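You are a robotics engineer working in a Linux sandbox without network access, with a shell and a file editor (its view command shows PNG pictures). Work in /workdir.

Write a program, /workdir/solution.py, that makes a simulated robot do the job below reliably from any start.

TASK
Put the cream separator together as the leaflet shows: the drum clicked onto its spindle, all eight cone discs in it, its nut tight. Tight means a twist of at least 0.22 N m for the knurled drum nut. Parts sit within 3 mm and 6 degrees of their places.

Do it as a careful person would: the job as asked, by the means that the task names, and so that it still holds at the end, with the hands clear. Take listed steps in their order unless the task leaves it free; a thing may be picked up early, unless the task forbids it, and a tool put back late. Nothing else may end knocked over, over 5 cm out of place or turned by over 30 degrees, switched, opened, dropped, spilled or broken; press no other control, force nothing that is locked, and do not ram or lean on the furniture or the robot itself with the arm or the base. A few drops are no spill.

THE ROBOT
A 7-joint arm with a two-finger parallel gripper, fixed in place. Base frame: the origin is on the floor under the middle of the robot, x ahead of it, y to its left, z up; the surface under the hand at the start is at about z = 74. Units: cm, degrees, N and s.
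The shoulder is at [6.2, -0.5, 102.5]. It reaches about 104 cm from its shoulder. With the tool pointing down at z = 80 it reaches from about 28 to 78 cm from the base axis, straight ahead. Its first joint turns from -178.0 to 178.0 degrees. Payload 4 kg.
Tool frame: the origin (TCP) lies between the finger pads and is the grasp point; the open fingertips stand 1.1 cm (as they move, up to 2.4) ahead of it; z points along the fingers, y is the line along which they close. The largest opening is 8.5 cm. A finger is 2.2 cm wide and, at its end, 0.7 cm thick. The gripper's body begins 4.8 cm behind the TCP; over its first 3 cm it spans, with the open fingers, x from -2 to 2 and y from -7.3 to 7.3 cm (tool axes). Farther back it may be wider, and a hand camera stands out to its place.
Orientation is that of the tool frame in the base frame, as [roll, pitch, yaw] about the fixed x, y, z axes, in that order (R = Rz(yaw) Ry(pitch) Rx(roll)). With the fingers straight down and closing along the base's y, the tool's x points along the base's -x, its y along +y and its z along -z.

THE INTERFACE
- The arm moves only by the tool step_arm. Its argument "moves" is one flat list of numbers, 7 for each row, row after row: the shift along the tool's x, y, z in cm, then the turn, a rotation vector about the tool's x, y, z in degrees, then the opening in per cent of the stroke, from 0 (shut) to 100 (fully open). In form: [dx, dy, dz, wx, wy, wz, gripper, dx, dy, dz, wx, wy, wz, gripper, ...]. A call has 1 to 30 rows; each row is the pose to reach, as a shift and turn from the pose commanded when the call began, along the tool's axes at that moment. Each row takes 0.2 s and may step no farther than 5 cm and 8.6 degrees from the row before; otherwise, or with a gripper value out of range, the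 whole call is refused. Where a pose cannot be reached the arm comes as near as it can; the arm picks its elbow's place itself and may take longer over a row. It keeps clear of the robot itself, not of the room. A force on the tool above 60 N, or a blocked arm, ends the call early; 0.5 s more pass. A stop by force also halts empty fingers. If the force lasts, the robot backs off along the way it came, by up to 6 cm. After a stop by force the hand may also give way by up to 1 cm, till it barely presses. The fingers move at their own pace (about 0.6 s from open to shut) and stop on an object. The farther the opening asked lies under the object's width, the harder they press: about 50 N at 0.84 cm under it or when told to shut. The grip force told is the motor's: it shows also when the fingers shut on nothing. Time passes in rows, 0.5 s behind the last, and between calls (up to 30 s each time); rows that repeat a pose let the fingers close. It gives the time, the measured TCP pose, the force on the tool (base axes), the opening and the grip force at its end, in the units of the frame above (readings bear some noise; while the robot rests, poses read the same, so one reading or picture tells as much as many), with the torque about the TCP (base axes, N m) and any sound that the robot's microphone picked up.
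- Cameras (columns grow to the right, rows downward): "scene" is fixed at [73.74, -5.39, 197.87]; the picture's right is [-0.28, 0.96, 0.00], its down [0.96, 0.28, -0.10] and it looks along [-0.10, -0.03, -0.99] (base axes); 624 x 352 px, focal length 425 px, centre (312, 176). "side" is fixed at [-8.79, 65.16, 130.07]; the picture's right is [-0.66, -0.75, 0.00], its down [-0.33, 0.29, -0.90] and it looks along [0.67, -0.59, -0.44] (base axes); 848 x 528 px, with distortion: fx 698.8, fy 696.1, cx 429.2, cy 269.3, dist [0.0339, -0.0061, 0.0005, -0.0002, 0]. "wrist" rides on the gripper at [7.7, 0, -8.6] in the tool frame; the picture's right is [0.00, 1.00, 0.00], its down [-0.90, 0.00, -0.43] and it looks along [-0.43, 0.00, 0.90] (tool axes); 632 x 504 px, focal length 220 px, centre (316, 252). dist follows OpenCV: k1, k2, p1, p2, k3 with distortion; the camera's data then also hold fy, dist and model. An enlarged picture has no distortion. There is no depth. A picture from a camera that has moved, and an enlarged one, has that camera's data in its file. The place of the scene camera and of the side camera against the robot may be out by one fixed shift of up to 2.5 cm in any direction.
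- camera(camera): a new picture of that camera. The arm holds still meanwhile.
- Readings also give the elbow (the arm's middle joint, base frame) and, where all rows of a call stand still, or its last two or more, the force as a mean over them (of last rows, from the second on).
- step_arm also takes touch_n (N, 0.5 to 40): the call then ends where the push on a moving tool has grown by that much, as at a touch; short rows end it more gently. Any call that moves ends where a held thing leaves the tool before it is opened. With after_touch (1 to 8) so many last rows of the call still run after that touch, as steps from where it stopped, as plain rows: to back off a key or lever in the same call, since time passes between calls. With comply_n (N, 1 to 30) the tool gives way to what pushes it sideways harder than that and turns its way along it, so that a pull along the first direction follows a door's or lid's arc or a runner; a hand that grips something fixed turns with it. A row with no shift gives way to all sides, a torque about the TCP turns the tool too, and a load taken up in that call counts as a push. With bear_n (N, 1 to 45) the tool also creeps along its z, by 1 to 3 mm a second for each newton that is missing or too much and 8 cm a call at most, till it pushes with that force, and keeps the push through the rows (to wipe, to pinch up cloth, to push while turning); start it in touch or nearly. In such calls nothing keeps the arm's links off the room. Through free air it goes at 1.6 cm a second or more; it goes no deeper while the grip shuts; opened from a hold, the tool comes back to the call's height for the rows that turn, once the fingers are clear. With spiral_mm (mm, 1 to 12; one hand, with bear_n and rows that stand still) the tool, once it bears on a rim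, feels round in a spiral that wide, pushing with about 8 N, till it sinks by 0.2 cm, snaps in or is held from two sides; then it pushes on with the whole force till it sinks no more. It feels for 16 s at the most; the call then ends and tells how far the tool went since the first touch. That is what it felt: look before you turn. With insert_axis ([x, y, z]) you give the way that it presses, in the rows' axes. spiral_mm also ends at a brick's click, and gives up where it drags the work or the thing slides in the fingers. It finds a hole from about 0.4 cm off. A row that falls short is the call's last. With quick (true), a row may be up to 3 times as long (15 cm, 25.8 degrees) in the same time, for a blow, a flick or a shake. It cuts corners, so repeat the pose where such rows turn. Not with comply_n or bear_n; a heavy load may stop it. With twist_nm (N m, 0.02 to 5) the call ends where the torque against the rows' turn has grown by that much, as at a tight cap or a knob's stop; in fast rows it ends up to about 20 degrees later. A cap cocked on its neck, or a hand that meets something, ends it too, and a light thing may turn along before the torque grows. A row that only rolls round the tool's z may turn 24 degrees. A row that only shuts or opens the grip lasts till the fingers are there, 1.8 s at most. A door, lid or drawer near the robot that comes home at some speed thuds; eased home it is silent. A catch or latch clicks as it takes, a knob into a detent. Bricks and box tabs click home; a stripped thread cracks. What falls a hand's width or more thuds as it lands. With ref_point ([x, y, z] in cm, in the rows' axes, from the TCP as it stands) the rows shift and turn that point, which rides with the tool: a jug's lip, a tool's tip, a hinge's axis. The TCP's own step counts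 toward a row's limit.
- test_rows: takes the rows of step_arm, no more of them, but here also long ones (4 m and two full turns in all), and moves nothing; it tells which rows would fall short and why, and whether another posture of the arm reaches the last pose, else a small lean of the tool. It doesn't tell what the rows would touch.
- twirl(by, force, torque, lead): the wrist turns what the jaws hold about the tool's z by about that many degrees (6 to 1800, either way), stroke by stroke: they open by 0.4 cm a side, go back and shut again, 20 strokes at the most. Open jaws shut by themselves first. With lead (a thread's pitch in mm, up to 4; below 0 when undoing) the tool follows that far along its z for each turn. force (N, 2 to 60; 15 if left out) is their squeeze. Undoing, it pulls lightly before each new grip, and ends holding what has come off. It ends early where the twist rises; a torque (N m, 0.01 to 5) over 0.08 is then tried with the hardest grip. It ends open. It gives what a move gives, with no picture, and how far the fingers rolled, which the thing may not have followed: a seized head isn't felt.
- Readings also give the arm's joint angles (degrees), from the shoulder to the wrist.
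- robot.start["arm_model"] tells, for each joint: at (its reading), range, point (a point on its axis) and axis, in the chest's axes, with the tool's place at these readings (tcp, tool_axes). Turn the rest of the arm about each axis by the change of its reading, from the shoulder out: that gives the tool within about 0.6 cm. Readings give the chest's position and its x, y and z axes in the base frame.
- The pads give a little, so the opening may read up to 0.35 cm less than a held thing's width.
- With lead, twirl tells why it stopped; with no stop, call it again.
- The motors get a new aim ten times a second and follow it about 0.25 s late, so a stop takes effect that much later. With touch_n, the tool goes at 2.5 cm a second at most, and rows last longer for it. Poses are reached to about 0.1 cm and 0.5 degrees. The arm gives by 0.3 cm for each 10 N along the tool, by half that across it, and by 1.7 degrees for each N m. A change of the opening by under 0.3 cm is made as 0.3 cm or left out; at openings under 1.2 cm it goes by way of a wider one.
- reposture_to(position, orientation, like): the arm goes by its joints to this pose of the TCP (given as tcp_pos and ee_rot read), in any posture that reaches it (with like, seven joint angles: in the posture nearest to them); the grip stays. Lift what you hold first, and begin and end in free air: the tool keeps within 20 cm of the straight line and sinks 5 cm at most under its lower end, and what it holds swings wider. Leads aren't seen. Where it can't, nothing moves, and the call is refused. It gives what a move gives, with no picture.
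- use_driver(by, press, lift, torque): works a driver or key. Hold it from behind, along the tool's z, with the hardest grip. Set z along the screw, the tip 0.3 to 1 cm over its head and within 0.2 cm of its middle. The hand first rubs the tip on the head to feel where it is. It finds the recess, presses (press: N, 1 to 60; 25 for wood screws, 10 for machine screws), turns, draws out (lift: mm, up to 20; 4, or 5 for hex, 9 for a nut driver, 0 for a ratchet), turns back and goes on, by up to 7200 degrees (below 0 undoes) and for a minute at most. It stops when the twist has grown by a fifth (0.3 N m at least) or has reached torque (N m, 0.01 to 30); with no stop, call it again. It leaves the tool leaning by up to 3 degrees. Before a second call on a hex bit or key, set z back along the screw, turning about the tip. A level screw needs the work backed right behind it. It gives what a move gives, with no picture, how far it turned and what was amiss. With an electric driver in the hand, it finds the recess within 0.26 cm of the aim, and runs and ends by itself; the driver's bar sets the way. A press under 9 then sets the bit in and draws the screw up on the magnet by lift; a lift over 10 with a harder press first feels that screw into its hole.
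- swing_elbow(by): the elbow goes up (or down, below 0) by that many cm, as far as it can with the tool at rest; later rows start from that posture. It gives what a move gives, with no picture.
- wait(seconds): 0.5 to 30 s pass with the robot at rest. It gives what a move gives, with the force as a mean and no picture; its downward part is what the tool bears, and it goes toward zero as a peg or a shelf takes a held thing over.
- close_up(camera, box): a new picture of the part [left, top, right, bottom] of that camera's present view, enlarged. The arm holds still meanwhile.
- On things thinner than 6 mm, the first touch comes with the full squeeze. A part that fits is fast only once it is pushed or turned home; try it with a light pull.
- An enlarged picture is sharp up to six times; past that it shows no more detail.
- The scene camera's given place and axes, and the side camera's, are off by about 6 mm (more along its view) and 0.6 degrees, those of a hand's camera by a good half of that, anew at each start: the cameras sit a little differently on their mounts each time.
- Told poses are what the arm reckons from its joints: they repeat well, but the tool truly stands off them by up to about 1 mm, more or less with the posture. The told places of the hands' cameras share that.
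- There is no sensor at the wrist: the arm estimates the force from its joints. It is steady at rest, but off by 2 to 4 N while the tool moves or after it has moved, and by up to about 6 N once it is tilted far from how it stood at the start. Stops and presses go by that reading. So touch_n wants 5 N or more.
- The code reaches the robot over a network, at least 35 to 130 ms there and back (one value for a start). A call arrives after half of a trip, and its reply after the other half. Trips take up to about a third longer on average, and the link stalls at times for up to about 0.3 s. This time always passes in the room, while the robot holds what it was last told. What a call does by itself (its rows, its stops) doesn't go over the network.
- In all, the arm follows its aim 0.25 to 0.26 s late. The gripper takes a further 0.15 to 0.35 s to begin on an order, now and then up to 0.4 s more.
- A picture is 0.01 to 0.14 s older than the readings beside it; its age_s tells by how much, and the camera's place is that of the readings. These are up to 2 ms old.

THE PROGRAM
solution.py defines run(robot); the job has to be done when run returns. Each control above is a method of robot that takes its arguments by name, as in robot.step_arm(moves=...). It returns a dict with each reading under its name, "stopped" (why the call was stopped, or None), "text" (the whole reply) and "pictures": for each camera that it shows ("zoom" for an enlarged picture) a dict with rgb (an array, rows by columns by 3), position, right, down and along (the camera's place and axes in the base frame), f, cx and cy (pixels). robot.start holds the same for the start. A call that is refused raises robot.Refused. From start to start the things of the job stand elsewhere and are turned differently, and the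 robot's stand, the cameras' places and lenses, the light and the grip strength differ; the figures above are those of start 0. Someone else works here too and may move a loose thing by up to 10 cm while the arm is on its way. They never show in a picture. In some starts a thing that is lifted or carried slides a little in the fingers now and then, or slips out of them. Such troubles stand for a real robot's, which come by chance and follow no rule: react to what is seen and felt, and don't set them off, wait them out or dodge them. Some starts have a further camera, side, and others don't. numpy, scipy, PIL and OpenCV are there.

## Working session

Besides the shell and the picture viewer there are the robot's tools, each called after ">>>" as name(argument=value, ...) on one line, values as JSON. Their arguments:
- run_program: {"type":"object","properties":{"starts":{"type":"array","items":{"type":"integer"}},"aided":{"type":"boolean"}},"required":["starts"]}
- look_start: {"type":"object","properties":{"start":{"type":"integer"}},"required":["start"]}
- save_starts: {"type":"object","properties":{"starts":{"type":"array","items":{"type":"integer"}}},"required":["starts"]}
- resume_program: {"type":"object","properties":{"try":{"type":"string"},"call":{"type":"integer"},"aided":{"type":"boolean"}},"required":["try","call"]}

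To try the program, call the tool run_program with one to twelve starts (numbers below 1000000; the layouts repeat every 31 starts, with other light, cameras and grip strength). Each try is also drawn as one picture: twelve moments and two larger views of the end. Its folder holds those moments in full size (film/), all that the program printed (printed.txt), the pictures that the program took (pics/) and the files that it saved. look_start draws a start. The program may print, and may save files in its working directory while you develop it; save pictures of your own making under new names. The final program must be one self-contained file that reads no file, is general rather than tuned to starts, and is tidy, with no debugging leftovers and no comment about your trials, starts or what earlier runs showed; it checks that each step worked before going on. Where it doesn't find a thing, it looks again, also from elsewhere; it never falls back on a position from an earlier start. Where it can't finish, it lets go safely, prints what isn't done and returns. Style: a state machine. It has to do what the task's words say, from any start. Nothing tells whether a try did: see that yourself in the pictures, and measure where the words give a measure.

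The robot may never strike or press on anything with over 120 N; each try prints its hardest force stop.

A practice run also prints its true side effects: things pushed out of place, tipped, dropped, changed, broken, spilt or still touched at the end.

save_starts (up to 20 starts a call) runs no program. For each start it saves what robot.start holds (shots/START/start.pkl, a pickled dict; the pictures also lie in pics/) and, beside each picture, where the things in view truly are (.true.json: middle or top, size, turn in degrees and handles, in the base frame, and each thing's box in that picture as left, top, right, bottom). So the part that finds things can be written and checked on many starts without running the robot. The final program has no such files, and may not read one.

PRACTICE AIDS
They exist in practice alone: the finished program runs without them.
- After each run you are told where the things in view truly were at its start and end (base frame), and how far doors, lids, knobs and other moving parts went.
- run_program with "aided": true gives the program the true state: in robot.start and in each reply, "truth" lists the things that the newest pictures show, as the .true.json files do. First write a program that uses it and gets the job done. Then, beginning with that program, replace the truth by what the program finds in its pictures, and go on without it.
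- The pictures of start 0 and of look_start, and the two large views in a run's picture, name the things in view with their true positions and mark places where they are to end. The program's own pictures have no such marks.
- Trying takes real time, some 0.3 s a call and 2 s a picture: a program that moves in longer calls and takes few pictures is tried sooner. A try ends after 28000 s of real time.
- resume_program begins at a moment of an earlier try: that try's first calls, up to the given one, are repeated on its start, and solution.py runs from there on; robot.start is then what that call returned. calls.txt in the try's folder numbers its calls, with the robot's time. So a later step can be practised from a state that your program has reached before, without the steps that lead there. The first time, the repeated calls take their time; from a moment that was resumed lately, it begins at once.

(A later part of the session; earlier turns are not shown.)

```bash
cd /workdir; cat src/p2_vision.py
```

```text
# ---------------------------------------------------------------- pictures

def told_camera(data):
    left, _, right = np.linalg.svd(np.array([data['right'], data['down'], data['along']], float).T)
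    return Pose(left @ right, np.array(data['position'], float))


def tool_pose(reply):
    return Pose(Rotation.from_euler('xyz', reply['ee_rot'], degrees=True).as_matrix(), np.array(reply['tcp_pos'], float))


class Mount:
    """Where the hand camera sits on the tool: as told, and how far it truly stands off that."""

    def __init__(self, reading, picture):
        self.told = tool_pose(reading).inverse() * told_camera(picture)
        self.error = Pose(np.eye(3), np.zeros(3))
        self.gains = np.ones(3, np.float32)     # what takes the cast out of its colours

    @property
    def pose(self):
        return self.told * self.error


class Picture:
    """A picture of the hand camera."""

    def __init__(self, data, mount, opening):
        self.mount = mount
        self.hand = told_camera(data) * mount.told.inverse()
        self.rgb = np.asarray(data['rgb'])[..., :3]
        self.smooth = cv2.GaussianBlur(self.rgb.astype(np.float32), (0, 0), 1.0)
        self.f = data['f']
        self.centre = np.array([data['cx'], data['cy']]) - 0.5
        self.size = np.array(self.rgb.shape[1::-1])
        self.free = self.free_of_hand(opening)

    @property
    def camera(self):
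        return self.hand * self.mount.pose

    def pixels(self, seen):
        return self.centre + self.f * seen[..., :2] / np.maximum(seen[..., 2:], 0.1)

    def project(self, points):
        return self.pixels(self.camera.to_local(points))

    def scale(self, point):
        """Pixels for each cm at a point."""
        return self.f / max(self.camera.to_local(point)[2], 5.0)

    def free_of_hand(self, opening):
        """The mask of the pixels that the fingers leave free."""
        free = np.ones(self.rgb.shape[:2], np.uint8)
        balls = np.concatenate(hand_balls(opening))
        balls = np.concatenate([balls[balls[:, 2] > -8], [(0, y, -6.5, 1.5) for y in np.arange(-6, 6.1)]])
        seen = self.mount.pose.to_local(balls[:, :3])
        for pixel, depth, radius in zip(self.pixels(seen), seen[:, 2], balls[:, 3]):
            if depth > 1:
                cv2.circle(free, tuple(int(v) for v in pixel), int(self.f * (radius + 0.22) / depth) + 1, 0, -1)
        free[:3], free[-3:], free[:, :3], free[:, -3:] = 0, 0, 0, 0
        return free

    def shows(self, pixels):
        return self.lookup(self.free, pixels) > 0

    def lookup(self, image, pixels):
        at = np.clip(np.rint(pixels), 0, self.size - 1).astype(int)
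        return image[at[..., 1], at[..., 0]]

    def sample(self, pixels):
        """Colours at a two-dimensional array of pixel positions."""
        pixels = pixels.astype(np.float32)
        return cv2.remap(self.smooth, pixels[..., 0], pixels[..., 1], cv2.INTER_LINEAR, borderMode=cv2.BORDER_REPLICATE)

    def colours(self, pixels):
        return self.sample(pixels) * self.mount.gains

    def unhidden(self, points, bodies):
        """Which of the points are in view, with the bodies in the way."""
        return self.shows(self.project(points)) & in_sight(points, self.camera.p, bodies)


def in_sight(points, eye, bodies):
    """Which of the points none of the bodies hides from an eye."""
    seen = np.ones(len(points), bool)
    rays = points[:, None] + unit(eye - points)[:, None] * (0.2 * 1.09 ** np.arange(52))[:, None]
    for body in bodies:
        if np.linalg.norm(rays[::4, ::4] - body.middle, axis=2).min() < body.shape.radius + body.shape.height:
            seen &= body.distance(rays).min(1) > -0.07
    return seen


def edge_field(image, floor):
    """Edge strength (0 to 1) and direction, as the cosine and sine of twice its angle."""
    gx, gy = (cv2.Sobel(image, cv2.CV_32F, *order, scale=0.125) for order in ((1, 0), (0, 1)))
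    xx, yy, xy = (gx * gx).sum(2), (gy * gy).sum(2), (gx * gy).sum(2)
    total = xx + yy + floor ** 2
    return (xx - yy) / total, 2 * xy / total


def model_edges(body, eye, spacing=0.25):
    """Points on a body's round edges and silhouettes as seen from the point eye, and their directions."""
    shape, points, directions = body.shape, [], []
    for radius, height in shape.marks + shape.rims:
        count = int(np.clip(2 * np.pi * radius / spacing, 5 / spacing, 80))
        angles = np.arange(count) * 360 / count
        points.append(circle(radius, height, angles))
        directions.append(circle(1, 0, angles + 90))
    local = body.pose.to_local(eye)
    for (r0, z0), (r1, z1) in shape.flanks:
        cosine = (r0 + (r1 - r0) * (local[2] - z0) / (z1 - z0)) / max(np.hypot(*local[:2]), 1e-6)
        if abs(cosine) < 0.95:
            sides = bearing(local) + np.degrees(np.arccos(cosine)) * np.array([-1, 1])
            for a, b in zip(circle(r0, z0, sides), circle(r1, z1, sides)):
                shares = np.linspace(0.1, 0.9, max(2, round((z1 - z0) / spacing)))
                points.append(a + shares[:, None] * (b - a))
                directions.append(np.tile(unit(b - a), (len(shares), 1)))
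    return body.pose.to_world(np.concatenate(points)), np.concatenate(directions) @ body.pose.R.T


def edge_normals(picture, points, directions):
    along = unit(picture.project(points + 0.01 * directions) - picture.project(points))
    return along[..., ::-1] * [1, -1]


def visible_edges(picture, body, others=(), spacing=0.25):
    """The model's edge points that are in view, with their normals in the picture."""
    points, directions = model_edges(body, picture.camera.p, spacing)
    seen = picture.unhidden(points, [body, *others])
    return points[seen], edge_normals(picture, points, directions)[seen]


def in_view(picture, body, others):
    """The share of a body's main edges that the picture should show."""
    points = body.pose.to_world(np.concatenate([circle(*mark, np.arange(0, 360, 20)) for mark in body.shape.marks]))
    return picture.unhidden(points, others).mean()


def find_edges(picture, points, normals, reach):
    """The offset in pixels of the likeliest edge along each normal, and its weight (0 to 1)."""
    steps = np.arange(-np.ceil(reach) - 2, np.ceil(reach) + 2.1, 0.5)
    lines = picture.project(points)[:, None] + steps[:, None] * normals[:, None]
    aside = 1.5 * (normals[:, ::-1] * [1, -1])[:, None]
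    colours = (picture.sample(lines - aside) + picture.sample(lines) + picture.sample(lines + aside)) / 3
    slope = np.linalg.norm(colours[:, 2:] - colours[:, :-2], axis=2)
    before, here, after = slope[:, :-2], slope[:, 1:-1], slope[:, 2:]
    peak = (here >= before) & (here > after) & (here > 1.5)
    strength = here / (here + 6)
    best = np.argmax(peak * strength * np.exp(-(steps[2:-2] / (reach + 1)) ** 2), axis=1)
    at = np.arange(len(points)), best
    fine = 0.25 * (before[at] - after[at]) / np.minimum(before[at] - 2 * here[at] + after[at], -1e-6)
    return steps[2:-2][best] + np.clip(fine, -0.25, 0.25), peak[at] * strength[at]


@dataclass
class Fit:
    body: Body
    support: float      # the share of the model's edges that the pictures bear out
    count: int          # how many edge points were in view
    quality: float      # how sharply and how closely they do so, less where there are few


def fit(body, pictures, slack, others=(), reach=0.4, free_mount=False):
    """Moves a body until its edges lie on those of the pictures.

    slack tells how far it may be off: along its x, y and z, and about its x and y.
    With free_mount the camera's place on the tool is corrected as well.
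    """
    first, mount = body.pose, pictures[0].mount
    pivot = Pose(np.eye(3), np.array([0, 0, np.mean([z for _, z in body.shape.marks])]))
    first_error = mount.error
    spread = np.array([*slack, *([0.5] * 3 + [0.6] * 3 if free_mount else [])], float)

    def poses(state):
        pose = first * pivot * Pose(turn([*state[3:5], 0]), state[:3]) * pivot.inverse()
        return pose, first_error * Pose(turn(state[8:]), state[5:8]) if free_mount else first_error

    state = np.zeros(len(spread))
    for width in np.geomspace(reach, 0.05, 6):
        pose, mount.error = poses(state)
        body = Body(body.shape, pose)
        found = []
        for picture in pictures:
            points, normals = visible_edges(picture, body, others)
            if len(points) >= 8:
                scale = picture.scale(body.middle)
                offsets, weights = find_edges(picture, points, normals, max(2.0, width * scale))
                targets = picture.project(points) + offsets[:, None] * normals
                found.append((picture, pose.to_local(points), normals, targets, weights, max(scale, 15.0)))
        if not found:
            return Fit(body, 0.0, 0, 0.0)

        def misses(trial):
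            trial_pose, error = poses(trial)
            return np.concatenate([
                ((picture.pixels((picture.hand * mount.told * error).to_local(trial_pose.to_world(local))) - targets)
                 * normals).sum(1) / scale for picture, local, normals, targets, _, scale in found])

        weights = np.concatenate([entry[4] for entry in found])
        for _ in range(3):
            miss = misses(state)
            slopes = np.stack([(misses(state + step) - miss) / 1e-3 for step in 1e-3 * np.eye(len(state))], 1)
            trust = weights / (1 + (miss / (0.5 * width)) ** 2) / (0.1 + width) ** 2
            state -= np.linalg.solve(slopes.T @ (trust[:, None] * slopes) + np.diag(spread ** -2),
                                     slopes.T @ (trust * miss) + state / spread ** 2)
    miss = np.abs(misses(state))
    pose, mount.error = poses(state)
    return Fit(Body(body.shape, pose), np.mean((miss < 0.06) & (weights > 0.25)), len(miss),
               np.sum(weights * np.exp(-(miss / 0.05) ** 2)) / (len(miss) + 10))


def agreement(picture, points, normals, blur):
    """How well the picture shows edges with these normals at the points, give or take so many cm."""
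    cosine, sine = blurred_field(picture, blur * picture.scale(points.reshape(-1, 3).mean(0)))
    pixels, nx, ny = picture.project(points), normals[..., 0], normals[..., 1]
    return picture.lookup(cosine, pixels) * (nx * nx - ny * ny) + picture.lookup(sine, pixels) * 2 * nx * ny


def shift_scores(body, pictures, shifts, others, blur):
    """How well a body's edges show (0 to 1) at each of the shifts."""
    total, count = np.zeros(len(shifts)), 0
    for picture in pictures:
        points, normals = visible_edges(picture, body, others, spacing=0.5)
        if len(points) >= 8:
            total += agreement(picture, points + shifts[:, None], normals, blur).sum(1)
            count += len(points)
    return total / max(count, 1)


def best_shift(body, pictures, shifts, others=(), blur=0.12):
    """A body at the shift at which its edges show best, and its score."""
    scores = shift_scores(body, pictures, shifts, others, blur)
    return Body(body.shape, body.pose.shifted(shifts[np.argmax(scores)])), scores.max()


def likeliest(trials, pictures, others, blur, count):
    """The best few guesses from pairs of a body and the shifts at which it is tried."""
    guesses = []
    for body, shifts in trials:
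        scores = shift_scores(body, pictures, shifts, others, blur)
        for _ in range(3):
            best = np.argmax(scores)
            guesses.append((scores[best], Body(body.shape, body.pose.shifted(shifts[best]))))
            scores[np.linalg.norm(shifts - shifts[best], axis=1) < 3 * blur] = -1
    return distinct(guesses, 3 * blur, count)


def distinct(guesses, apart, count):
    """The best few bodies from pairs of a score and a body, no more than two of them in one place."""
    chosen = []
    for _, guess in sorted(guesses, key=lambda entry: -entry[0]):
        if len(chosen) < count and sum(np.linalg.norm(guess.middle - other.middle) < apart for other in chosen) < 2:
            chosen.append(guess)
    return chosen


class Space:
    """A box of cells round a place, in which a part is tried in every pose in which it would touch something."""

    def __init__(self, shape, point, reach, things):
        self.shape = shape
        self.size = np.hypot(shape.radius, shape.height / 2)
        self.blur = 0.1 + 0.04 * self.size
        self.cell = 1.3 * self.blur
        self.margin = int(self.size / self.cell) + 2
        column = np.linspace([*point[:2], TABLE], [*point[:2], TABLE + 33], 12)
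        things = [thing for thing in things if thing.distance(column).min() < 1.4 * reach + self.size]
        self.bodies = [thing for thing in things if isinstance(thing, Body)]
        low = np.array([*(point[:2] - reach), TABLE])
        high = np.array([*(point[:2] + reach), max([TABLE + BOARD_TOP] + [body.top for body in self.bodies]) + self.size])
        axes = (np.arange(a - self.margin * self.cell, b + self.margin * self.cell, self.cell) for a, b in zip(low, high))
        self.cells = np.stack(np.meshgrid(*axes, indexing='ij'), -1)
        gaps = np.min([self.cells[..., 2] - TABLE] + [thing.distance(self.cells) for thing in things], axis=0)
        self.gaps = sliding_window_view(np.int8(np.clip(10 * gaps / self.cell, -99, 99)), np.array(gaps.shape) - 2 * self.margin)
        self.middle = np.array([*point[:2], max(point[2], TABLE + self.size / 2)])

    def steps(self, points):
        return np.rint((points - self.middle) / self.cell).astype(int)

    def evidence(self, picture):
        """How well each cell shows an edge that may be the part's, for each of eight directions in the picture."""
        scale = picture.scale(self.middle)
        cosine, sine = blurred_field(picture, self.blur * scale)
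        ways = np.float32([(x * cosine + y * sine) / np.maximum(1, np.hypot(cosine, sine))
                           for x, y, _ in circle(1, 0, np.arange(0, 360, 45))])
        brush = cv2.getStructuringElement(cv2.MORPH_ELLIPSE, (2 * int((self.blur + 0.25) * scale) + 1,) * 2)
        known = np.zeros(ways.shape, np.uint8)
        for body in self.bodies:
            points, normals = visible_edges(picture, Body(body.shape.traced, body.pose), self.bodies)
            cols, rows = np.rint(picture.project(points)).astype(int).T
            known[(way_of(normals) + [[-1], [0], [1]]) % 8, rows, cols] = 1
        ways *= 1 - 0.85 * (ways > 0) * np.float32([cv2.dilate(way, brush) for way in known])
        if self.shape.colour != 'steel':
            ways *= 0.2 + 0.8 * cv2.dilate(np.float32(has_colour(picture.smooth * picture.mount.gains, self.shape.colour)), brush)
        pixels = picture.project(self.cells)
        return np.array([picture.lookup(way, pixels).ravel() for way in ways])

    def spread_edges(self, picture, body):
        """A body's edge points and their normals, thinned out where the picture shows them crowded."""
        points, normals = visible_edges(picture, body, spacing=1.5 * self.cell)
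        squares = np.floor(picture.project(points) / (1.7 * self.cell * picture.scale(self.middle))) @ [1, 1000]
        kept = np.unique(squares[::-1], return_index=True)[1]
        return points[::-1][kept], normals[::-1][kept]

    def guesses(self, pictures, count):
        """The poses whose edges the pictures show best."""
        shape, cells = self.shape, self.cells.reshape(-1, 3)
        strides = np.array([np.prod(self.cells.shape[1:3]), self.cells.shape[2], 1])
        evidence, surface, found = [self.evidence(picture) for picture in pictures], shape.surface(2.5 * self.cell), []
        for R in shape.attitudes(np.degrees(2.2 * self.blur / self.size)):
            body = Body(shape, Pose(R, self.middle - shape.height / 2 * R[:, 2]))
            least = self.gaps[tuple(self.steps(body.pose.to_world(surface)).T + self.margin)].min(0)
            places = (np.argwhere((least > -13) & (least < 6)) + self.margin) @ strides
            scores, seen = np.zeros(len(places)), 1
            for picture, volumes in zip(pictures, evidence):
                points, normals = self.spread_edges(picture, body)
                scores += volumes.take((way_of(normals) * len(cells) + self.steps(points) @ strides)[:, None] + places).sum(0)
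                seen += len(points)
            for _ in range(3 * bool(len(places))):
                best = cells[places[np.argmax(scores)]]
                found.append((scores.max() / np.sqrt(seen), Body(shape, body.pose.shifted(best - self.middle))))
                scores[np.linalg.norm(cells[places] - best, axis=1) < self.size / 2] = -1
        return distinct(found, self.size / 3, count)


def way_of(normals):
    """The number of the nearest of eight directions."""
    return np.rint(np.arctan2(normals[:, 1], normals[:, 0]) * 8 / np.pi).astype(int) % 8




def best_fits(guesses, pictures, slack, others=(), reach=0.3):
    """The fits that start from the guesses, the best first."""
    fits = sorted((fit(guess, pictures, slack, others, reach) for guess in guesses), key=lambda found: -found.quality)
    fits[:2] = [max(found, fit(found.body, pictures, slack, others, 0.2), key=lambda entry: entry.quality) for found in fits[:2]]
    return sorted(fits, key=lambda found: -found.quality)


def line_up(body, pictures):
    """Shifts a body, and the camera across its view, so that several pictures roughly agree on the body's place."""
    mount, rows, shifts = pictures[0].mount, [], []
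    for picture in pictures:
        camera = picture.camera
        sight = body.middle - camera.p
        across = camera.R[:2, :2] - np.outer(sight[:2], camera.R[2, :2]) / sight[2]
        rows.append(np.c_[np.eye(2), -across])
        shifts.append((best_shift(body, [picture], level_shifts(3.0, 0.12))[0].pose.p - body.pose.p)[:2])
    solution = np.linalg.lstsq(np.concatenate(rows), np.concatenate(shifts), rcond=None)[0]
    mount.error = mount.error * upright(*solution[2:], 0)
    return Body(body.shape, body.pose.shifted([*solution[:2], 0]))


def fit_with_mount(body, pictures):
    """The fit of an upright body to several views of it, together with the camera's true place on the tool."""
    mount, trials = pictures[0].mount, []
    for depth in np.arange(-2.0, 2.1, 0.5):
        mount.error = upright(0, 0, depth)
        found = fit(line_up(body, pictures), pictures, (1, 1, 0.1, 0.01, 0.01), free_mount=True)
        trials.append((found, mount.error))
    found, mount.error = max(trials, key=lambda trial: trial[0].quality)
    return fit(found.body, pictures, (1, 1, 0.05, 0.01, 0.01), reach=0.2, free_mount=True)


def blurred_field(picture, width):
    """The picture's edge field, spread over so many pixels."""
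    width = max(1, int(round(width)))
    cache = picture.__dict__.setdefault('fields', {})
    if width not in cache:
        parts = edge_field(picture.smooth, 3.0)
        cache[width] = [cv2.GaussianBlur(part, (0, 0), width) * picture.free * max(1.0, width / 2) for part in parts]
    return cache[width]


def level_shifts(reach, step):
    steps = np.arange(-reach, reach + step / 2, step)
    return np.array([(x, y, 0.0) for x in steps for y in steps if np.hypot(x, y) <= reach + step / 2])
```

```bash
cd /workdir; cat src/p3_survey.py
```

```text
# ---------------------------------------------------------------- finding the parts

def hue_and_saturation(colours):
    hsv = cv2.cvtColor(np.float32(colours).reshape(1, -1, 3) / 255, cv2.COLOR_RGB2HSV).reshape(np.shape(colours))
    return hsv[..., 0], hsv[..., 1]


def has_colour(colours, name):
    """Which of the colours pass for the named one."""
    hue, spread, palest, deepest = {
        'red': (9, 16, 0.39, 1), 'orange': (22, 12, 0.32, 1), 'yellow': (40, 14, 0.3, 1), 'brass': (36, 18, 0.22, 1),
        'green': (115, 45, 0.1, 1), 'blue': (210, 18, 0.39, 1), 'wood': (29, 14, 0.12, 0.55),
        'ivory': (40, 180, 0, 0.33), 'white': (0, 180, 0, 0.25), 'steel': (0, 180, 0, 0.4)}[name]
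    hues, saturation = hue_and_saturation(colours)
    return (np.abs(wrap(hues - hue)) <= spread) & (saturation >= palest) & (saturation <= deepest)


def colours_at(points, pictures, bodies):
    """The colours of those points that are in view."""
    return np.concatenate([picture.colours(picture.project(points[None]))[0, picture.unhidden(points, bodies)]
                           for picture in pictures])


def shows_its_colour(body, pictures, others):
    """Whether a body shows in its colour, unless it mirrors its surroundings or too little of it is in view."""
    points, colours = body.pose.to_world(body.shape.surface(0.6)), []
    for picture in pictures:
        facing = body.distance(points + 0.3 * unit(picture.camera.p - points)) > 0.15
        colours.extend(colours_at(points[facing], [picture], [body, *others]))
    return body.shape.colour == 'steel' or len(colours) < 6 or has_colour(colours, body.shape.colour).mean() > 0.2


def headed(body, pictures, others=()):
    """The body spun to the heading that its nose's colour and its block's edges show, and how clearly (0 to 1)."""
    nose, block = body.shape.nose, body.shape.blocks[0]
    poses = [body.pose.spun(spin) for spin in np.arange(0, 360, 0.75)]
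    bodies = [Body(replace(body.shape, blocks=[]), body.pose), *others]
    directions = np.stack([(pose * block.pose).R[:, 0] for pose in poses])[:, None]

    def share(local, measure):
        points, total, count = np.stack([pose.to_world(local) for pose in poses]), 0.0, 10
        for picture in pictures:
            seen = picture.unhidden(points.reshape(-1, 3), bodies).reshape(points.shape[:2])
            total, count = total + (seen * measure(picture, points)).sum(1), count + seen.sum(1)
        return total / count

    def coloured(picture, points):
        return has_colour(picture.colours(picture.project(points)), nose.colour)

    def edged(picture, points):
        return agreement(picture, points, edge_normals(picture, points, directions), 0.1)

    scores = (share(nose.on, coloured) - 0.7 * share(nose.beside, coloured) + 2 * share(block.long_edges(), edged)) / 3
    scores = ndimage.gaussian_filter1d(scores, 1.0, mode='wrap')
    return Body(body.shape, poses[np.argmax(scores)]), scores.max()


def tint(colours):
    """A colour without its brightness."""
    logs = np.log(colours + 8.0)
    return logs - logs.mean(-1, keepdims=True)


class Plan:
    """A raster over a stretch of the table, with the pictures that show it. Rows run along x, columns along y."""

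    CELL = 0.2

    def __init__(self, pictures, low, high):
        self.pictures, self.low = pictures, np.array(low, float)
        self.xy = np.stack(np.meshgrid(*(np.arange(a, b, self.CELL) for a, b in zip(low, high)), indexing='ij'), -1)

    def view(self, picture, z):
        """A picture laid onto the level z, and the mask of what it covers."""
        camera = picture.camera
        pixels = picture.pixels((self.xy @ camera.R[:2] + (z * UP - camera.p) @ camera.R).astype(np.float32))
        return picture.colours(pixels), picture.shows(pixels)

    def at(self, image, points):
        cells = np.rint((np.asarray(points)[..., :2] - self.low) / self.CELL).astype(int)
        cells = np.clip(cells, 0, np.array(image.shape[:2]) - 1)
        return image[cells[..., 0], cells[..., 1]]

    def round_mean(self, image, radius, weight=np.ones_like):
        """For each cell, the mean of an image along a circle round it, weighted by twice the bearing."""
        steps = np.arange(-int(radius / self.CELL) - 3, int(radius / self.CELL) + 4) * self.CELL
        rows, cols = np.meshgrid(steps, steps, indexing='ij')
        ring = np.exp(-0.5 * ((np.hypot(rows, cols) - radius) / 0.14) ** 2)
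        kernel = ring / ring.sum() * weight(2 * np.arctan2(rows, cols))
        return cv2.filter2D(np.float32(image), -1, np.float32(kernel), borderType=cv2.BORDER_CONSTANT)

    def standing(self, shape, z):
        """The likely places of a part that stands upright at the level z, with their scores, the best first."""
        total, weight, best = 0.0, 0.0, 0.0
        for picture in self.pictures:
            score = 0.0
            for radius, height in shape.marks:
                image, covered = self.view(picture, z + height)
                for part, wave in zip(edge_field(image, 3.0), (np.cos, np.sin)):
                    score = score + self.round_mean(part * covered, radius, wave) / len(shape.marks)
            image, covered = self.view(picture, z + shape.patch[1])
            share = self.round_mean(covered, shape.radius)
            coloured = self.round_mean(has_colour(image, shape.colour) & covered, shape.patch[0])
            score = score / np.maximum(share, 0.7) * np.minimum(1, 0.2 + 2 * coloured)
            total, weight, best = total + score * share, weight + share, np.maximum(best, score)
        scores = (best + total / np.maximum(weight, 0.7)) / 2
        peaks = np.argwhere((scores == ndimage.maximum_filter(scores, 15)) & (scores > 0.3))
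        return sorted(((Body(shape, upright(*self.xy[row, col], z)), scores[row, col]) for row, col in peaks),
                      key=lambda entry: -entry[1])

    def shown(self, test, z):
        """The cells of the level z whose colour passes a test in at least one picture."""
        views = (self.view(picture, z) for picture in self.pictures)
        return np.any([test(image) & covered for image, covered in views], axis=0)

    def nearest(self, test, z):
        """The same, in the picture taken nearest to each cell, and for each cell that picture's number."""
        views = [self.view(picture, z) for picture in self.pictures]
        numbers = np.argmin([np.linalg.norm(self.xy - picture.camera.p[:2], axis=-1) + 1e3 * ~covered
                             for picture, (_, covered) in zip(self.pictures, views)], axis=0)
        return np.choose(numbers, [test(image) for image, _ in views]), numbers

    def blobs(self, mask, trim=0.6):
        """The connected parts of a mask, as arrays of places, the largest first."""
        mask = cv2.morphologyEx(np.uint8(mask), cv2.MORPH_OPEN, np.ones((round(trim / self.CELL),) * 2))
        labels, _ = ndimage.label(mask)
        found = [self.xy[box][labels[box] == k + 1] for k, box in enumerate(ndimage.find_objects(labels))]
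        return sorted(found, key=len, reverse=True)


def is_smooth(image, slope=3.0):
    return np.hypot(*edge_field(image, slope)) < 0.6


def table_test(colour):
    """A test for the parts of an image that look like the bare table of this colour."""
    def test(image):
        brighter = np.maximum(0, np.log((image.sum(-1) + 1) / colour.sum()) - 0.2)
        return is_smooth(image) & (np.linalg.norm(tint(image) - tint(colour), axis=-1) + 0.5 * brighter < 0.17)
    return test


def rectangle(places):
    """The smallest rectangle round places: its pose on the table, with x along its short side, and its sides."""
    middle, sides, yaw = cv2.minAreaRect(np.float32(places))
    return upright(*middle, TABLE, yaw + 90 * (sides[0] > sides[1])), sorted(sides)


def find_leaflet(places):
    """The leaning leaflet, from the places of the table that it hides."""
    corners = cv2.approxPolyDP(cv2.convexHull(np.float32(places)), 1.0, True)[:, 0]
    sides = [(a, b) for a, b in zip(corners, np.roll(corners, -1, 0)) if (a + b)[0] / 2 < places[:, 0].mean()]
    a, b = sorted(max(sides, key=lambda side: abs(side[1][1] - side[0][1])), key=lambda end: end[1])
    foot = upright(*(a + b) / 2, TABLE, bearing(b - a) - 90)
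    width = LEAFLET_WIDTH + 2 + abs(np.linalg.norm(b - a) - LEAFLET_WIDTH)
    return Block(foot * Pose(about_y(LEAFLET_LEAN), np.zeros(3)) * upright(10, 0, 0), (20, width, LEAFLET_LENGTH))


def resting_slack(body):
    """How far a body that rests on something may be off, along its own axes and about them."""
    lying = body.shape.lying and abs(body.pose.tilt - body.shape.lying) < 2 and abs(body.pose.R[2, 1]) < 0.1
    return (0.1, 0.5, 0.5, 5, 0.7) if lying else (0.5, 0.5, 0.3, 3, 3)


class Scene:
    """What is known of the table and the things on it."""

    def __init__(self):
        self.stack = []         # the housing and the parts that are in place
        self.loose = []
        self.fixtures = []      # the board with its pegs, and the leaflet
        self.board = None
        self.racks = []         # the kinds of parts that the board has racks for, and the racks' places
        self.plan = None
        self.top = None         # the plan's cells that lie on the table
        self.bare = None        # those that some picture shows with nothing on them

    def things(self, but=None):
        return [thing for thing in self.stack + self.loose + self.fixtures if thing is not but]

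    def bodies(self, but=None):
        return [body for body in self.stack + self.loose if body is not but]

    def floor(self, point):
        on_board = self.board is not None and self.board.distance(np.array([*point[:2], TABLE + 0.4])) < 0
        return TABLE + BOARD_TOP * on_board

    def lay_out(self, pictures):
        """Maps the table from pictures that cover it."""
        self.plan = plan = Plan(pictures, (20, -84), (104, 84))
        image, covered = plan.view(pictures[len(pictures) // 2], TABLE)
        ahead = covered & (plan.xy[..., 0] > 42) & (plan.xy[..., 1] < 10)
        self.bare = plan.shown(table_test(np.median(image[ahead], axis=0)), TABLE)
        places, *others = plan.blobs(self.bare, 1.6)
        for blob in others:
            joined = np.concatenate([places, blob])
            if len(blob) * Plan.CELL ** 2 > 350 and rectangle(joined)[1][1] < TABLE_WIDTH + 4:
                places = joined
        pose, sides = rectangle(places)
        self.top = np.all(np.abs((plan.xy - pose.p[:2]) @ pose.R[:2, :2]) < np.array(sides) / 2 - 0.3, axis=-1)
        self.top &= plan.shown(lambda view: True, TABLE)

    def unexplained(self, things, margin):
        """The cells of the table that are covered by something else than these things."""
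        covered = self.top & ~self.bare
        places = self.plan.xy[covered]
        heights = TABLE + np.array([0.4, 2, 4, 8])
        points = np.stack([np.c_[places, np.full(len(places), z)] for z in heights])
        for thing in things:
            near = thing.distance(points).min(0) < margin
            if isinstance(thing, Body) and thing.pose.tilt < 20:
                near |= np.linalg.norm(places - thing.pose.p[:2], axis=1) < thing.shape.radius
            points, places = points[:, ~near], places[~near]
        left = np.zeros_like(covered)
        left[tuple(np.rint((places - self.plan.low) / Plan.CELL).astype(int).T)] = True
        return left

    def strays(self):
        """The stretches of the table and the board on which edges show that belong to nothing known."""
        plan = self.plan
        edges, numbers = plan.nearest(lambda image: ~is_smooth(image, 9.0), TABLE + 0.4)
        points = np.dstack([plan.xy, np.full(edges.shape, TABLE + 0.4)])
        flat_board = Block(self.board.pose.raised(-5), (*self.board.size[:2], 10))
        edges &= ndimage.binary_erosion(self.top, iterations=4) & (np.abs(flat_board.distance(points)) > 1.0)
        sights = np.array([picture.camera.p for picture in plan.pictures])[numbers[edges]] - points[edges]
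        rays = points[edges] + sights / sights[:, 2:] * np.r_[0:6:1.0, 6:34:2.0][:, None, None]
        left = np.arange(rays.shape[1])
        for thing in self.things(but=self.board):
            left = left[thing.distance(rays[:, left]).min(0) > 0.9]
        strays = np.zeros_like(edges)
        strays[tuple(np.argwhere(edges)[left].T)] = True
        return plan.blobs(ndimage.binary_closing(strays, iterations=7), 0.6)

    def has_room(self, body):
        """Whether a body that was made out can be where it seems to be."""
        inside = Pose(body.pose.R, body.middle).to_world(0.6 * (body.shape.skin - body.shape.height / 2 * UP))
        if not self.is_racked(body.shape, body.middle) and any(
                isinstance(fixture, Body) and fixture.distance(inside).min() < 0 for fixture in self.fixtures):
            return False
        return self.plan.at(self.top, body.middle) and all(
            np.linalg.norm((other.middle - body.middle)[:2]) > 0.8 * max(other.shape.radius, body.shape.radius)
            and other.distance(inside).min() > 0 for other in self.bodies())

    def level(self, shape, point):
        """The height at which a part would stand at a point: on its rack, on the board or on the table."""
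        if self.board is None or self.is_racked(shape, point):
            return TABLE + ON_BOARD.get(shape, 0.0)
        return self.floor(point)

    def find_standing(self, shape, count):
        """Adds up to so many upright parts of a kind to the loose things."""
        levels = {TABLE + level for level in (ON_BOARD.get(shape, 0.0), 0.0, BOARD_TOP)} if count else ()
        guesses = sorted((entry for level in levels for entry in self.plan.standing(shape, level)), key=lambda entry: -entry[1])
        for guess, score in guesses:
            if count > 0 and score > 0.45 and guess.pose.p[2] == self.level(shape, guess.pose.p) and self.has_room(guess):
                found = fit(guess, self.plan.pictures, (0.4, 0.4, 0.4, 1, 1), self.bodies())
                if found.support > 0.45:
                    body = Body(shape, upright(*found.body.pose.p[:2], guess.pose.p[2]))
                    self.loose.append(headed(body, self.plan.pictures, self.bodies())[0] if shape.nose else body)
                    count -= 1

    def find_fixtures(self):
        """Finds the board, what the parts stand on there, and the leaflet."""
        plan, aside = self.plan, [body for body in self.bodies() if body.shape not in ON_BOARD]
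        wood = plan.shown(lambda image: has_colour(image, 'wood'), TABLE + BOARD_TOP) & self.unexplained(aside, 1.0)
        discs = np.array([body.pose.p for body in self.loose if body.shape is DISC])
        blobs = [blob for blob in plan.blobs(wood, 1.4) if len(blob) > 2000]
        if not blobs or not len(discs):
            raise Setback('the board with the discs was not found')
        pose, sides = rectangle(min(blobs, key=lambda blob: np.linalg.norm(blob.mean(0) - discs.mean(0)[:2])))
        wooden = Block(pose, (*sides, BOARD_TOP))
        self.racks = [(body.shape, body.pose.p) for body in self.loose
                      if body.shape in ON_BOARD and wooden.distance(body.pose.p[None])[0] < 1.5]
        grid, spans = rectangle([rack[:2] for _, rack in self.racks])
        if np.abs(np.add(spans, 2 * BOARD_MARGIN) - sides).max() < 2.0:
            pose, sides = grid, np.add(spans, 2 * BOARD_MARGIN)
        self.board = Block(pose, (*sides, BOARD_TOP))
        self.fixtures = [self.board]
        for body in self.loose:
            foot = Pose(pose.R, np.array([*body.pose.p[:2], TABLE]))
            body.pose = body.pose.raised(self.level(body.shape, foot.p) - body.pose.p[2])
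            if not self.is_racked(body.shape, foot.p):
                continue
            if body.shape in (DISC, NECKED):
                self.fixtures.append(Body(PEG, foot))
            elif body.shape is RING:
                self.fixtures += [Block(foot * upright(0, side * RAIL_OFFSET, 0), RAIL) for side in (-1, 1)]
            elif body.shape is PLUG:
                self.fixtures.append(Body(PLUG_HOLDER, foot))
        hidden = plan.blobs(self.unexplained(self.things(), 1.5), 2.0)
        if hidden and len(hidden[0]) * Plan.CELL ** 2 > 150:
            self.fixtures.append(find_leaflet(hidden[0]))

    def find_fallen(self, shapes):
        """Looks for these parts, however they lie, wherever something unknown covers the table."""
        for blob in self.strays()[:4] if shapes else []:
            place = np.array([*blob.mean(0), TABLE])
            reach = min(np.linalg.norm(blob - place[:2], axis=1).max(), 6.0)
            pictures = sorted(self.plan.pictures, key=lambda picture: np.linalg.norm(picture.camera.p - place))[:3]
            fits = [self.find_near(shape, place, reach, pictures) for shape in set(shapes)
                    if len(blob) * Plan.CELL ** 2 > 0.5 * shape.radius ** 2]
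            best = max((found for found in fits if found), key=lambda found: found.quality, default=None)
            if best:
                self.loose.append(Body(best.body.shape, self.grounded(best.body)))
                shapes.remove(best.body.shape)

    def find_near(self, shape, point, reach, pictures, but=None):
        """The best fit of a part that lies, in any way and on anything, within reach of a point; or None."""
        others, space = self.bodies(but), Space(shape, point, reach, self.things(but))
        guesses = [guess for guess in space.guesses(pictures, 24) if not self.is_known(guess, but)]
        for found in best_fits(guesses[:12], pictures, (0.6, 0.6, 0.6, 10, 10), others, reach=2.0 * space.blur):
            if (found.count > 60 and found.support > 0.5 and not self.is_known(found.body, but)
                    and shows_its_colour(found.body, pictures, others)):
                return found
        return None

    def is_known(self, body, but):
        return any(other.shape is body.shape and np.linalg.norm(other.middle - body.middle) < 0.45 for other in self.bodies(but))

    def grounded(self, body):
        """A body's pose, made exact if it seems to rest on the table or the board."""
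        for rest in body.shape.rests():
            pose = upright(0, 0, self.floor(body.middle), bearing(body.pose.axis)) * rest
            pose = Pose(swing(body.pose.axis, pose.axis) @ body.pose.R, pose.p)
            shift = body.middle - Body(body.shape, pose).middle
            if angle_between(pose.axis, body.pose.axis) < 3.5 and abs(shift[2]) < 0.35:
                return pose.shifted(shift * [1, 1, 0])
        return body.pose

    def is_racked(self, shape, point):
        return any(kind is shape and np.linalg.norm((rack - point)[:2]) < 1.2 for kind, rack in self.racks)
```

```bash
cd /workdir; cat src/p4_arm.py src/p5_plan.py
```

```text
# ---------------------------------------------------------------- the arm

SHOULDER = np.array([6.0, 0.0, 102.5])
UPPER_ARM, FOREARM, WRIST_TO_TCP = 42.1, 31.45, 30.95
FOREARM_RADIUS = 7.0        # with room for an elbow that swings aside
JOINT_LIMITS = np.array([175, 126, 175, 145, 175, 117, 175.0])
REACH = 71.8                # of the wrist from the shoulder, short of a stretched elbow


def pose_at(joints):
    upper = about_z(joints[0]) @ about_y(joints[1])
    fore = upper @ about_z(-joints[2]) @ about_y(joints[3])
    tool = fore @ about_z(-joints[4]) @ about_y(joints[5]) @ about_z(180 - joints[6])
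    return Pose(tool, SHOULDER + UPPER_ARM * upper[:, 2] + FOREARM * fore[:, 2] + WRIST_TO_TCP * tool[:, 2])


def wrist_of(tool):
    return tool.p - WRIST_TO_TCP * tool.axis - SHOULDER


def posture(tool):
    """The joint angles for a tool pose, with the elbow up; None if it is out of reach."""
    wrist = wrist_of(tool)
    span = np.linalg.norm(wrist)
    if not 20 < span < REACH or np.hypot(*wrist[:2]) < 12:
        return None
    elbow = np.degrees(np.arccos((span ** 2 - UPPER_ARM ** 2 - FOREARM ** 2) / (2 * UPPER_ARM * FOREARM)))
    shoulder = angle_between(wrist / span, UP) - np.degrees(np.arcsin(FOREARM * np.sin(np.radians(elbow)) / span))
    hand = (about_z(bearing(wrist)) @ about_y(shoulder + elbow)).T @ tool.R @ about_z(180)
    roll = wrap(2 * bearing(hand[:, 2])) / 2
    bent = about_z(-roll) @ hand
    pitch = np.degrees(np.arctan2(bent[0, 2], bent[2, 2]))
    joints = np.array([bearing(wrist), shoulder, 0, elbow, -roll, pitch, -bearing((about_y(-pitch) @ bent)[:, 0])])
    return joints if np.all(np.abs(joints) < JOINT_LIMITS - 5) else None


def forearm(joints):
    """Points along the forearm."""
    elbow = SHOULDER + UPPER_ARM * (about_z(joints[0]) @ about_y(joints[1]))[:, 2]
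    return np.linspace(elbow, SHOULDER + wrist_of(pose_at(joints)), 7)


def strain(joints):
    """A cost for postures near the joints' limits or with a stretched elbow."""
    margins = np.append(JOINT_LIMITS - np.abs(joints), joints[3] - 15)
    return np.sum(np.maximum(0, 1 - margins / 30) ** 2) * 3 + (joints[6] / 180) ** 2 + (joints[4] / 120) ** 2


def within_reach(tool):
    """The pose itself, or the nearest one at its height that the wrist reaches."""
    wrist = wrist_of(tool)
    out = np.hypot(*wrist[:2])
    nearest, farthest = np.sqrt(np.maximum(np.array([29.0, REACH - 0.5]) ** 2 - wrist[2] ** 2, 15.0 ** 2))
    return tool.shifted((np.clip(out, nearest, farthest) - out) * unit(wrist * [1, 1, 0]))


def subdivided(poses, step, angle):
    """The poses that follow the first one, filled in so that no step is longer than given."""
    filled = []
    for a, b in zip(poses, poses[1:]):
        count = int(max(1, *np.ceil(np.array(a.gap(b)) / [step, angle])))
        filled += [a.toward(b, k / count) for k in range(1, count + 1)]
    return filled


class Arm:
    """The robot's controls, in terms of tool poses in the base frame."""

    def __init__(self, robot):
        self.robot = robot
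        self.reply = robot.wait(seconds=0.5)
        self.lens = robot.camera(camera='wrist')['pictures']['wrist']
        self.mount = Mount(self.reply, self.lens)
        self.aim = self.pose
        self.opening = FULL_OPENING

    @property
    def pose(self):
        return tool_pose(self.reply)

    @property
    def joints(self):
        return np.array(self.reply['joint angles'], float)

    @property
    def width(self):
        return self.reply['width']

    def call(self, control, **arguments):
        """Runs a control after which the arm's aim is where it stands."""
        try:
            self.reply = getattr(self.robot, control)(**arguments)
        except self.robot.Refused as refusal:
            raise Setback(f'{control} was refused: {refusal}')
        self.aim = self.pose
        return self.reply

    def follow(self, poses, step=3.0, angle=6.0, **options):
        """Moves through the poses. Returns why it was stopped on the way, if it was."""
        waiting = subdivided([self.aim, *poses], step, angle)
        while waiting:
            batch, waiting = waiting[:30], waiting[30:]
            rows = [[*self.aim.to_local(pose.p), *turn_vector(self.aim.R.T @ pose.R), 100 * self.opening / FULL_OPENING]
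                    for pose in batch]
            stopped = self.call('step_arm', moves=[float(value) for row in rows for value in row], **options)['stopped']
            if stopped:
                return stopped
            if np.all(np.array(batch[-1].gap(self.pose)) < [0.25, 1.2]):
                self.aim = batch[-1].toward(self.pose, 0.3)
        return None

    def go(self, *poses, **options):
        """Moves through the poses, with nothing expected in the way."""
        for way in (poses, poses[-1:], poses[-1:]):
            stopped = self.follow(way, **options)
            if stopped:
                raise Setback(f'the arm was stopped: {stopped}')
            if np.all(np.array(poses[-1].gap(self.pose)) < [0.6, 3.0]):
                return
            self.follow([self.aim])
        raise Setback('the arm did not get to its place')

    def settle(self, pose):
        """Goes to a pose and makes up for what is missing."""
        self.go(pose, step=1.5)
        for _ in range(2):
            if np.any(np.array(pose.gap(self.pose)) > [0.08, 0.6]):
                self.go(self.aim * self.pose.inverse() * self.pose.toward(pose, 0.8))

    def rise(self, height):
        """Goes up to a height, or as near to it as the arm gets."""
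        if self.pose.p[2] < height:
            self.follow([within_reach(self.pose.raised(height - self.pose.p[2]))], step=1.5, touch_n=15)

    def rest(self):
        """Lets the arm come to rest, so that its reading holds for the next picture."""
        self.reply = self.robot.wait(seconds=0.5)

    def set_opening(self, opening):
        self.opening = float(np.clip(opening, 0, FULL_OPENING))
        self.follow([self.aim] * 2)

    def repost(self, pose):
        """Goes by the joints to a pose in free air, with the elbow up."""
        angles = Rotation.from_matrix(pose.R).as_euler('xyz', degrees=True)
        if posture(pose) is None:
            raise Setback('a place is out of reach')
        self.call('reposture_to', position=pose.p.tolist(), orientation=angles.tolist(), like=posture(pose).tolist())

    def picture(self, points=None):
        """A picture of the hand camera, enlarged to the points if some are given."""
        box = np.array([[72, 0], [560, 389.0]])
        if points is not None:
            lens, seen = self.lens, (self.pose * self.mount.pose).to_local(points)
            size = np.array(lens['rgb'].shape[1::-1])
            pixels = np.clip([lens['cx'], lens['cy']] + lens['f'] * seen[:, :2] / np.maximum(seen[:, 2:], 1), 0, size)
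            half = size / 2 * np.clip((np.ptp(pixels, axis=0) / size).max(), 0.2, 1)
            middle = np.clip((pixels.min(0) + pixels.max(0)) / 2, half, size - half)
            box = np.array([middle - half, middle + half])
        reply = self.robot.close_up(camera='wrist', box=[int(round(value)) for value in box.ravel()])
        return Picture(reply['pictures']['zoom'], self.mount, self.width)

    def picture_of(self, body, margin=1.5):
        skin = body.pose.to_world(body.shape.skin)
        return self.picture(skin + margin * unit(skin - body.middle))

    def viewpoint(self, point, distance, yaw=0.0, lean=12.0, aside=0.0):
        """A tool pose from which the camera sees a point. At a lean of 12 it looks straight down on it."""
        R = about_z(bearing(point - SHOULDER) + 180 + yaw) @ DOWN @ about_y(lean)
        sight = R @ about_y(-12) @ turn([aside, 0, 0]) @ UP
        return within_reach(Pose(R, point - distance * sight - R @ self.mount.told.p))


# ---------------------------------------------------------------- planning

def room(points, radii, things):
    """The least gap between some balls and the things or the table."""
    gaps = [(points[..., 2] - radii).min() - TABLE]
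    rough = points.reshape(-1, 3)[::min(7, points.size // 30 + 1)]
    for thing in things:
        if thing.distance(rough).min() < 9:
            gaps.append((thing.distance(points) - radii).min())
    return min(gaps)


def hand_room(tools, opening, things, spare=0.25):
    """The least gap round the hand at these poses. All but its fingers need some room to spare."""
    fingers, rest = hand_balls(round(opening, 1))
    balls = np.concatenate([fingers, rest + [0, 0, 0, spare]])
    return room(np.stack([tool.to_world(balls[:, :3]) for tool in tools]), balls[:, 3], things)


def part_room(poses, shape, things):
    return room(np.stack([pose.to_world(shape.skin) for pose in poses]), 0.0, things)


def least_cost(start, goal, grip, lean, tip):
    """What a move costs at the least, for the tool's tilt at its two ends."""
    tilts = np.array([start.tilt, goal.tilt + tip]) - abs(lean)
    return np.sum((tilts / 25) ** 2) + 2 * grip.cost + (tip / 20) ** 2 if np.abs(tilts).max() < 80 else np.inf


@dataclass(frozen=True)
class Hold:
    """A grip, the side from which it is taken, and the tool's lean about the line on which it closes."""
    grip: Grip
    side: float
    lean: float

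    @property
    def on_pad(self):
        """The place of contact in the tool's frame."""
        return np.array([-np.sign(self.lean) * self.grip.corner, 0, fingertip(self.grip.width) - self.grip.bite])

    @property
    def tool(self):
        """The tool's pose in the part's frame."""
        R = about_z(self.side) @ DOWN @ about_y(self.lean)
        contact = about_z(self.side) @ [0, self.grip.radius, self.grip.height]
        return Pose(R, contact - R @ self.on_pad)

    def suits(self, shape):
        """Whether the shut hand meets the part with its pads alone."""
        aloft = upright(0, 0, 10 * TABLE)
        return hand_room([aloft * self.tool], self.grip.width, [Body(shape, aloft)], spare=0) > -0.35

    def tipped(self, shape, pose, angle):
        """An upright pose, tipped about the rim of its foot so that the tool leans less by that angle."""
        side, way = about_z(self.side), np.sign(self.lean)
        return pose * Pose(side @ about_y(-way * angle) @ side.T, np.zeros(3)).about(side @ [-way * shape.foot, 0, 0])


@dataclass
class Station:
    """Where the hand takes a part or lets it go."""
    hold: Hold
    rest: Pose          # how the part rests there
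    part: Pose          # how it is held there, which differs if it is let go tipped and falls onto its foot
    rise: float         # how high over it the hand comes and leaves
    drop: float         # how far over its place the part is let go, as the hand gets no lower
    way: np.ndarray     # the direction in which the open hand comes clear of the part
    cost: float

    @property
    def tool(self):
        return self.part * self.hold.tool


def squared(body, yaw=0.0):
    """The pose of a body whose heading does not matter, spun to a yaw or, if it is tilted, so that its y is level."""
    pose = body.pose
    if body.shape.nose:
        return pose
    return pose.spun(yaw - bearing(pose.R[:, 0]) if abs(pose.axis[2]) > 0.997 else bearing(pose.R[2]) + 180)


class Planner:
    """Chooses holds that suit both ends of a move, and ways on which nothing is touched."""

    def __init__(self, scene):
        self.scene = scene
        self.failed = []        # the tool poses at which taking a part went wrong

    def station(self, shape, rest, hold, rise, things, drops, tip):
        pose = hold.tipped(shape, rest, tip)
        tool = pose * hold.tool
        if abs(tool.R[2, 1]) > 0.7 or tool.axis[2] > 0.05:
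            return None
        joints = posture(tool)
        if joints is None or room(forearm(joints), FOREARM_RADIUS, things) < 0:
            return None
        for drop in np.arange(drops[0], drops[1] + 0.1, 0.4):
            if all(hand_room([tool.raised(drop)], opening, things) > 0.1 for opening in (hold.grip.open, hold.grip.width)):
                break
        else:
            return None
        straight = [tool.raised(height) for height in np.linspace(drop, rise, 7)]
        slanted = [straight[0].shifted(-distance * tool.axis) for distance in np.linspace(0, rise - drop, 7)]
        slanted += [slanted[-1].raised(height) for height in (1.5, 3, 5, 7)]
        for way, tools in ((UP, straight), (-tool.axis, slanted)):
            if hand_room(tools, hold.grip.open, [Body(shape, pose.raised(drop))]) > 0.05:
                break
        else:
            return None
        postures = [joints, posture(straight[-1]), posture(tools[-1])]
        gap = hand_room(straight + tools * (tools is slanted), hold.grip.open, things)
        if gap < 0.1 or any(joints is None for joints in postures):
            return None
        cost = max(map(strain, postures)) + (angle_between(-tool.axis, UP) / 25) ** 2 + 0.5 * drop + 0.5 / min(gap, 2.0)
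        cost += hold.grip.cost + (tip / 20) ** 2 + 3 * (tools is slanted)
        cost += min(max(0, -hold.lean) / 12, 5)     # the camera sees best from above
        cost += 8 * tool.R[2, 1] ** 2               # jaws that close level leave the part where it lies
        cost += 6 * sum(np.all(np.array(tool.gap(failed)) < [2.5, 25]) for failed in self.failed)
        return Station(hold, rest, pose, rise, drop, way, cost)

    def stations(self, body, grip, lean, rise, things, drops=(0, 0), tip=0):
        """The stations for a grip and a lean, from all sides that work."""
        pose = squared(body, bearing(self.scene.board.pose.R[:, 0]))
        found = (self.station(body.shape, pose, Hold(grip, side, lean), rise, things, drops, tip) for side in range(0, 360, 15))
        return [station for station in found if station]

    def moves(self, body, goals, rise, drops=(0, 0), max_lean=180, tips=(0,)):
        """Yields the best pair of stations for each of the goals to which a body can be moved."""
        shape, things, picks = body.shape, self.scene.things(but=body), {}
        grips = [replace(grip, radius=radius) for grip in shape.grips for radius in {grip.radius, -grip.radius}]
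        options = [(grip, lean, tip) for grip in grips for size in grip.leans for lean in {size, -size} for tip in tips
                   if tip <= size <= max_lean and Hold(grip, 0, lean).suits(shape)]
        for goal in goals:
            best = np.inf, None
            for least, (grip, lean, tip) in sorted(((least_cost(body.pose, goal, *option), option) for option in options),
                                                   key=lambda entry: entry[0]):
                if least >= best[0] - 0.5:
                    break
                if (grip, lean) not in picks:
                    picks[grip, lean] = self.stations(body, grip, lean, PICK_RISE, things)
                places = picks[grip, lean] and self.stations(
                    Body(shape, goal), grip, lean, rise, things, TIPPED_DROPS if tip else drops, tip)
                for pick, place in itertools.product(picks[grip, lean], places):
                    if (not shape.nose or pick.hold.side == place.hold.side) and pick.cost + place.cost < best[0]:
                        best = pick.cost + place.cost, (pick, place)
            if best[1]:
                yield best[1]

    def first_move(self, body, goals, onward, **options):
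        """The move to the first of the goals from which onward(body) finds a plan, or None."""
        moves = self.moves(body, goals, STOPOVER_RISE, **options)
        return next((move for move in moves if self.supposing(body, move[1].rest, onward)), None)

    def free_spots(self, body, radius):
        """Places on the bare table with that much room round them, the handiest first."""
        scene, plan = self.scene, self.scene.plan
        inside = ndimage.distance_transform_edt(scene.top)[::10, ::10] * Plan.CELL
        places = np.dstack([plan.xy[::10, ::10], np.full(inside.shape, TABLE + 0.5)])
        gaps = np.min([inside + 1] + [thing.distance(places + z * UP) for thing in scene.things(but=body)
                                      for z in (0, 3, 7)], axis=0)
        cost = (np.abs(np.linalg.norm(places[..., :2] - SHOULDER[:2], axis=-1) - 52) / 6) ** 2 \
            + np.linalg.norm(places - body.middle, axis=-1) / 15 - np.minimum(gaps - radius, 7) / 1.5
        spots = []
        for place in places[gaps > radius][np.argsort(cost[gaps > radius])]:
            if all(np.linalg.norm(place[:2] - spot) > 7 for spot in spots):
                spots.append(place[:2])
        return spots[:6]

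    def stopover(self, body, onward):
        """A move that stands a part on the table, or the ring on its rack, so that onward(body) finds a plan."""
        shape = body.shape
        if shape is RING:
            return self.first_move(body, [upright(*rack) for kind, rack in self.scene.racks if kind is RING], onward)
        if shape.toppling < 10:
            return None
        yaws = bearing(body.pose.R[:, 0]) + np.array([0, 60, -60, 120, -120, 180] if shape.nose else [0])
        goals = [upright(*spot, TABLE, yaw) for spot in self.free_spots(body, shape.radius + (5.0 if shape.blocks else 2.0))
                 for yaw in yaws]
        squat = body.pose.tilt > 60 and shape.toppling > 55
        tips = [tip for tip in (0, 20, 35, 50, 60) if tip < shape.toppling - 8] if squat else [0]
        return self.first_move(body, goals, onward, tips=tips)

    def turnabout(self, body, onward):
        """A move that takes a part that is not upright into the open, so that onward(body) finds a plan."""
        shape, goals = body.shape, []
        spots = self.free_spots(body, max(shape.height / 2, shape.radius) + 2)[:3]
        for rest, spot in itertools.product(shape.rests()[1:], spots):
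            for yaw in (90, -90, 0, 45, -45) if rest.tilt < 179 or shape.nose else (0,):
                goal = upright(0, 0, TABLE, bearing(spot - SHOULDER[:2]) + yaw) * rest
                goals.append(goal.shifted([*(spot - Body(shape, goal).middle[:2]), 0]))
        return self.first_move(body, goals, onward, drops=(0, 1.2))

    def clearing(self, body, onward):
        """A loose neighbour that keeps onward(body) from finding a plan, and a move that takes it out of the way."""
        near = sorted((other for other in self.scene.loose if other is not body and other.shape not in ON_BOARD),
                      key=lambda other: other.distance(body.middle[None])[0])
        for other in near[:3]:
            if self.supposing(other, other.pose.raised(-50), lambda _: onward(body)):
                move = self.stopover(other, lambda _: onward(body))
                if move:
                    return other, move
        return body, None

    @staticmethod
    def supposing(body, pose, plan):
        """What a plan would be if the body stood at that pose."""
        kept, body.pose = body.pose, pose
        try:
            return plan(body)
        finally:
            body.pose = kept

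    def route(self, start, joints, goal, opening, held=None):
        """Tool poses that lead up, across by the joints, and down to the goal. held is a body in the tool's frame."""
        things, target = self.scene.things(), posture(goal)
        if target is None:
            raise Setback('a place is out of reach')
        if np.linalg.norm((goal.p - start.p)[:2]) > 10:
            things.append(LOOSE_LAYER)
        count = int(np.abs(target - joints).max() / 6) + 2
        across = [start, *(pose_at(between) for between in np.linspace(joints, target, count)[1:-1]), goal]
        for level in np.arange(min(start.p[2], goal.p[2]), TABLE + 58, 1.5):
            way = [within_reach(tool.raised(max(0.0, level - tool.p[2]))) for tool in across]
            tools = [way[0], *subdivided(way, 2.0, 8.0)]
            if hand_room(tools, opening, things) > 1.2 and (
                    held is None or part_room([tool * held.pose for tool in tools], held.shape, things) > 1.0):
                return [way[0], *way, way[-1], goal]
        raise Setback('no free way was found')


PICK_RISE, STOPOVER_RISE = 6.0, 4.0
TIPPED_DROPS = (0.0, 2.4)
LOOSE_LAYER = Block(upright(0, 0, TABLE), (400, 400, 9.0))     # in which a thing may have been moved unseen
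```

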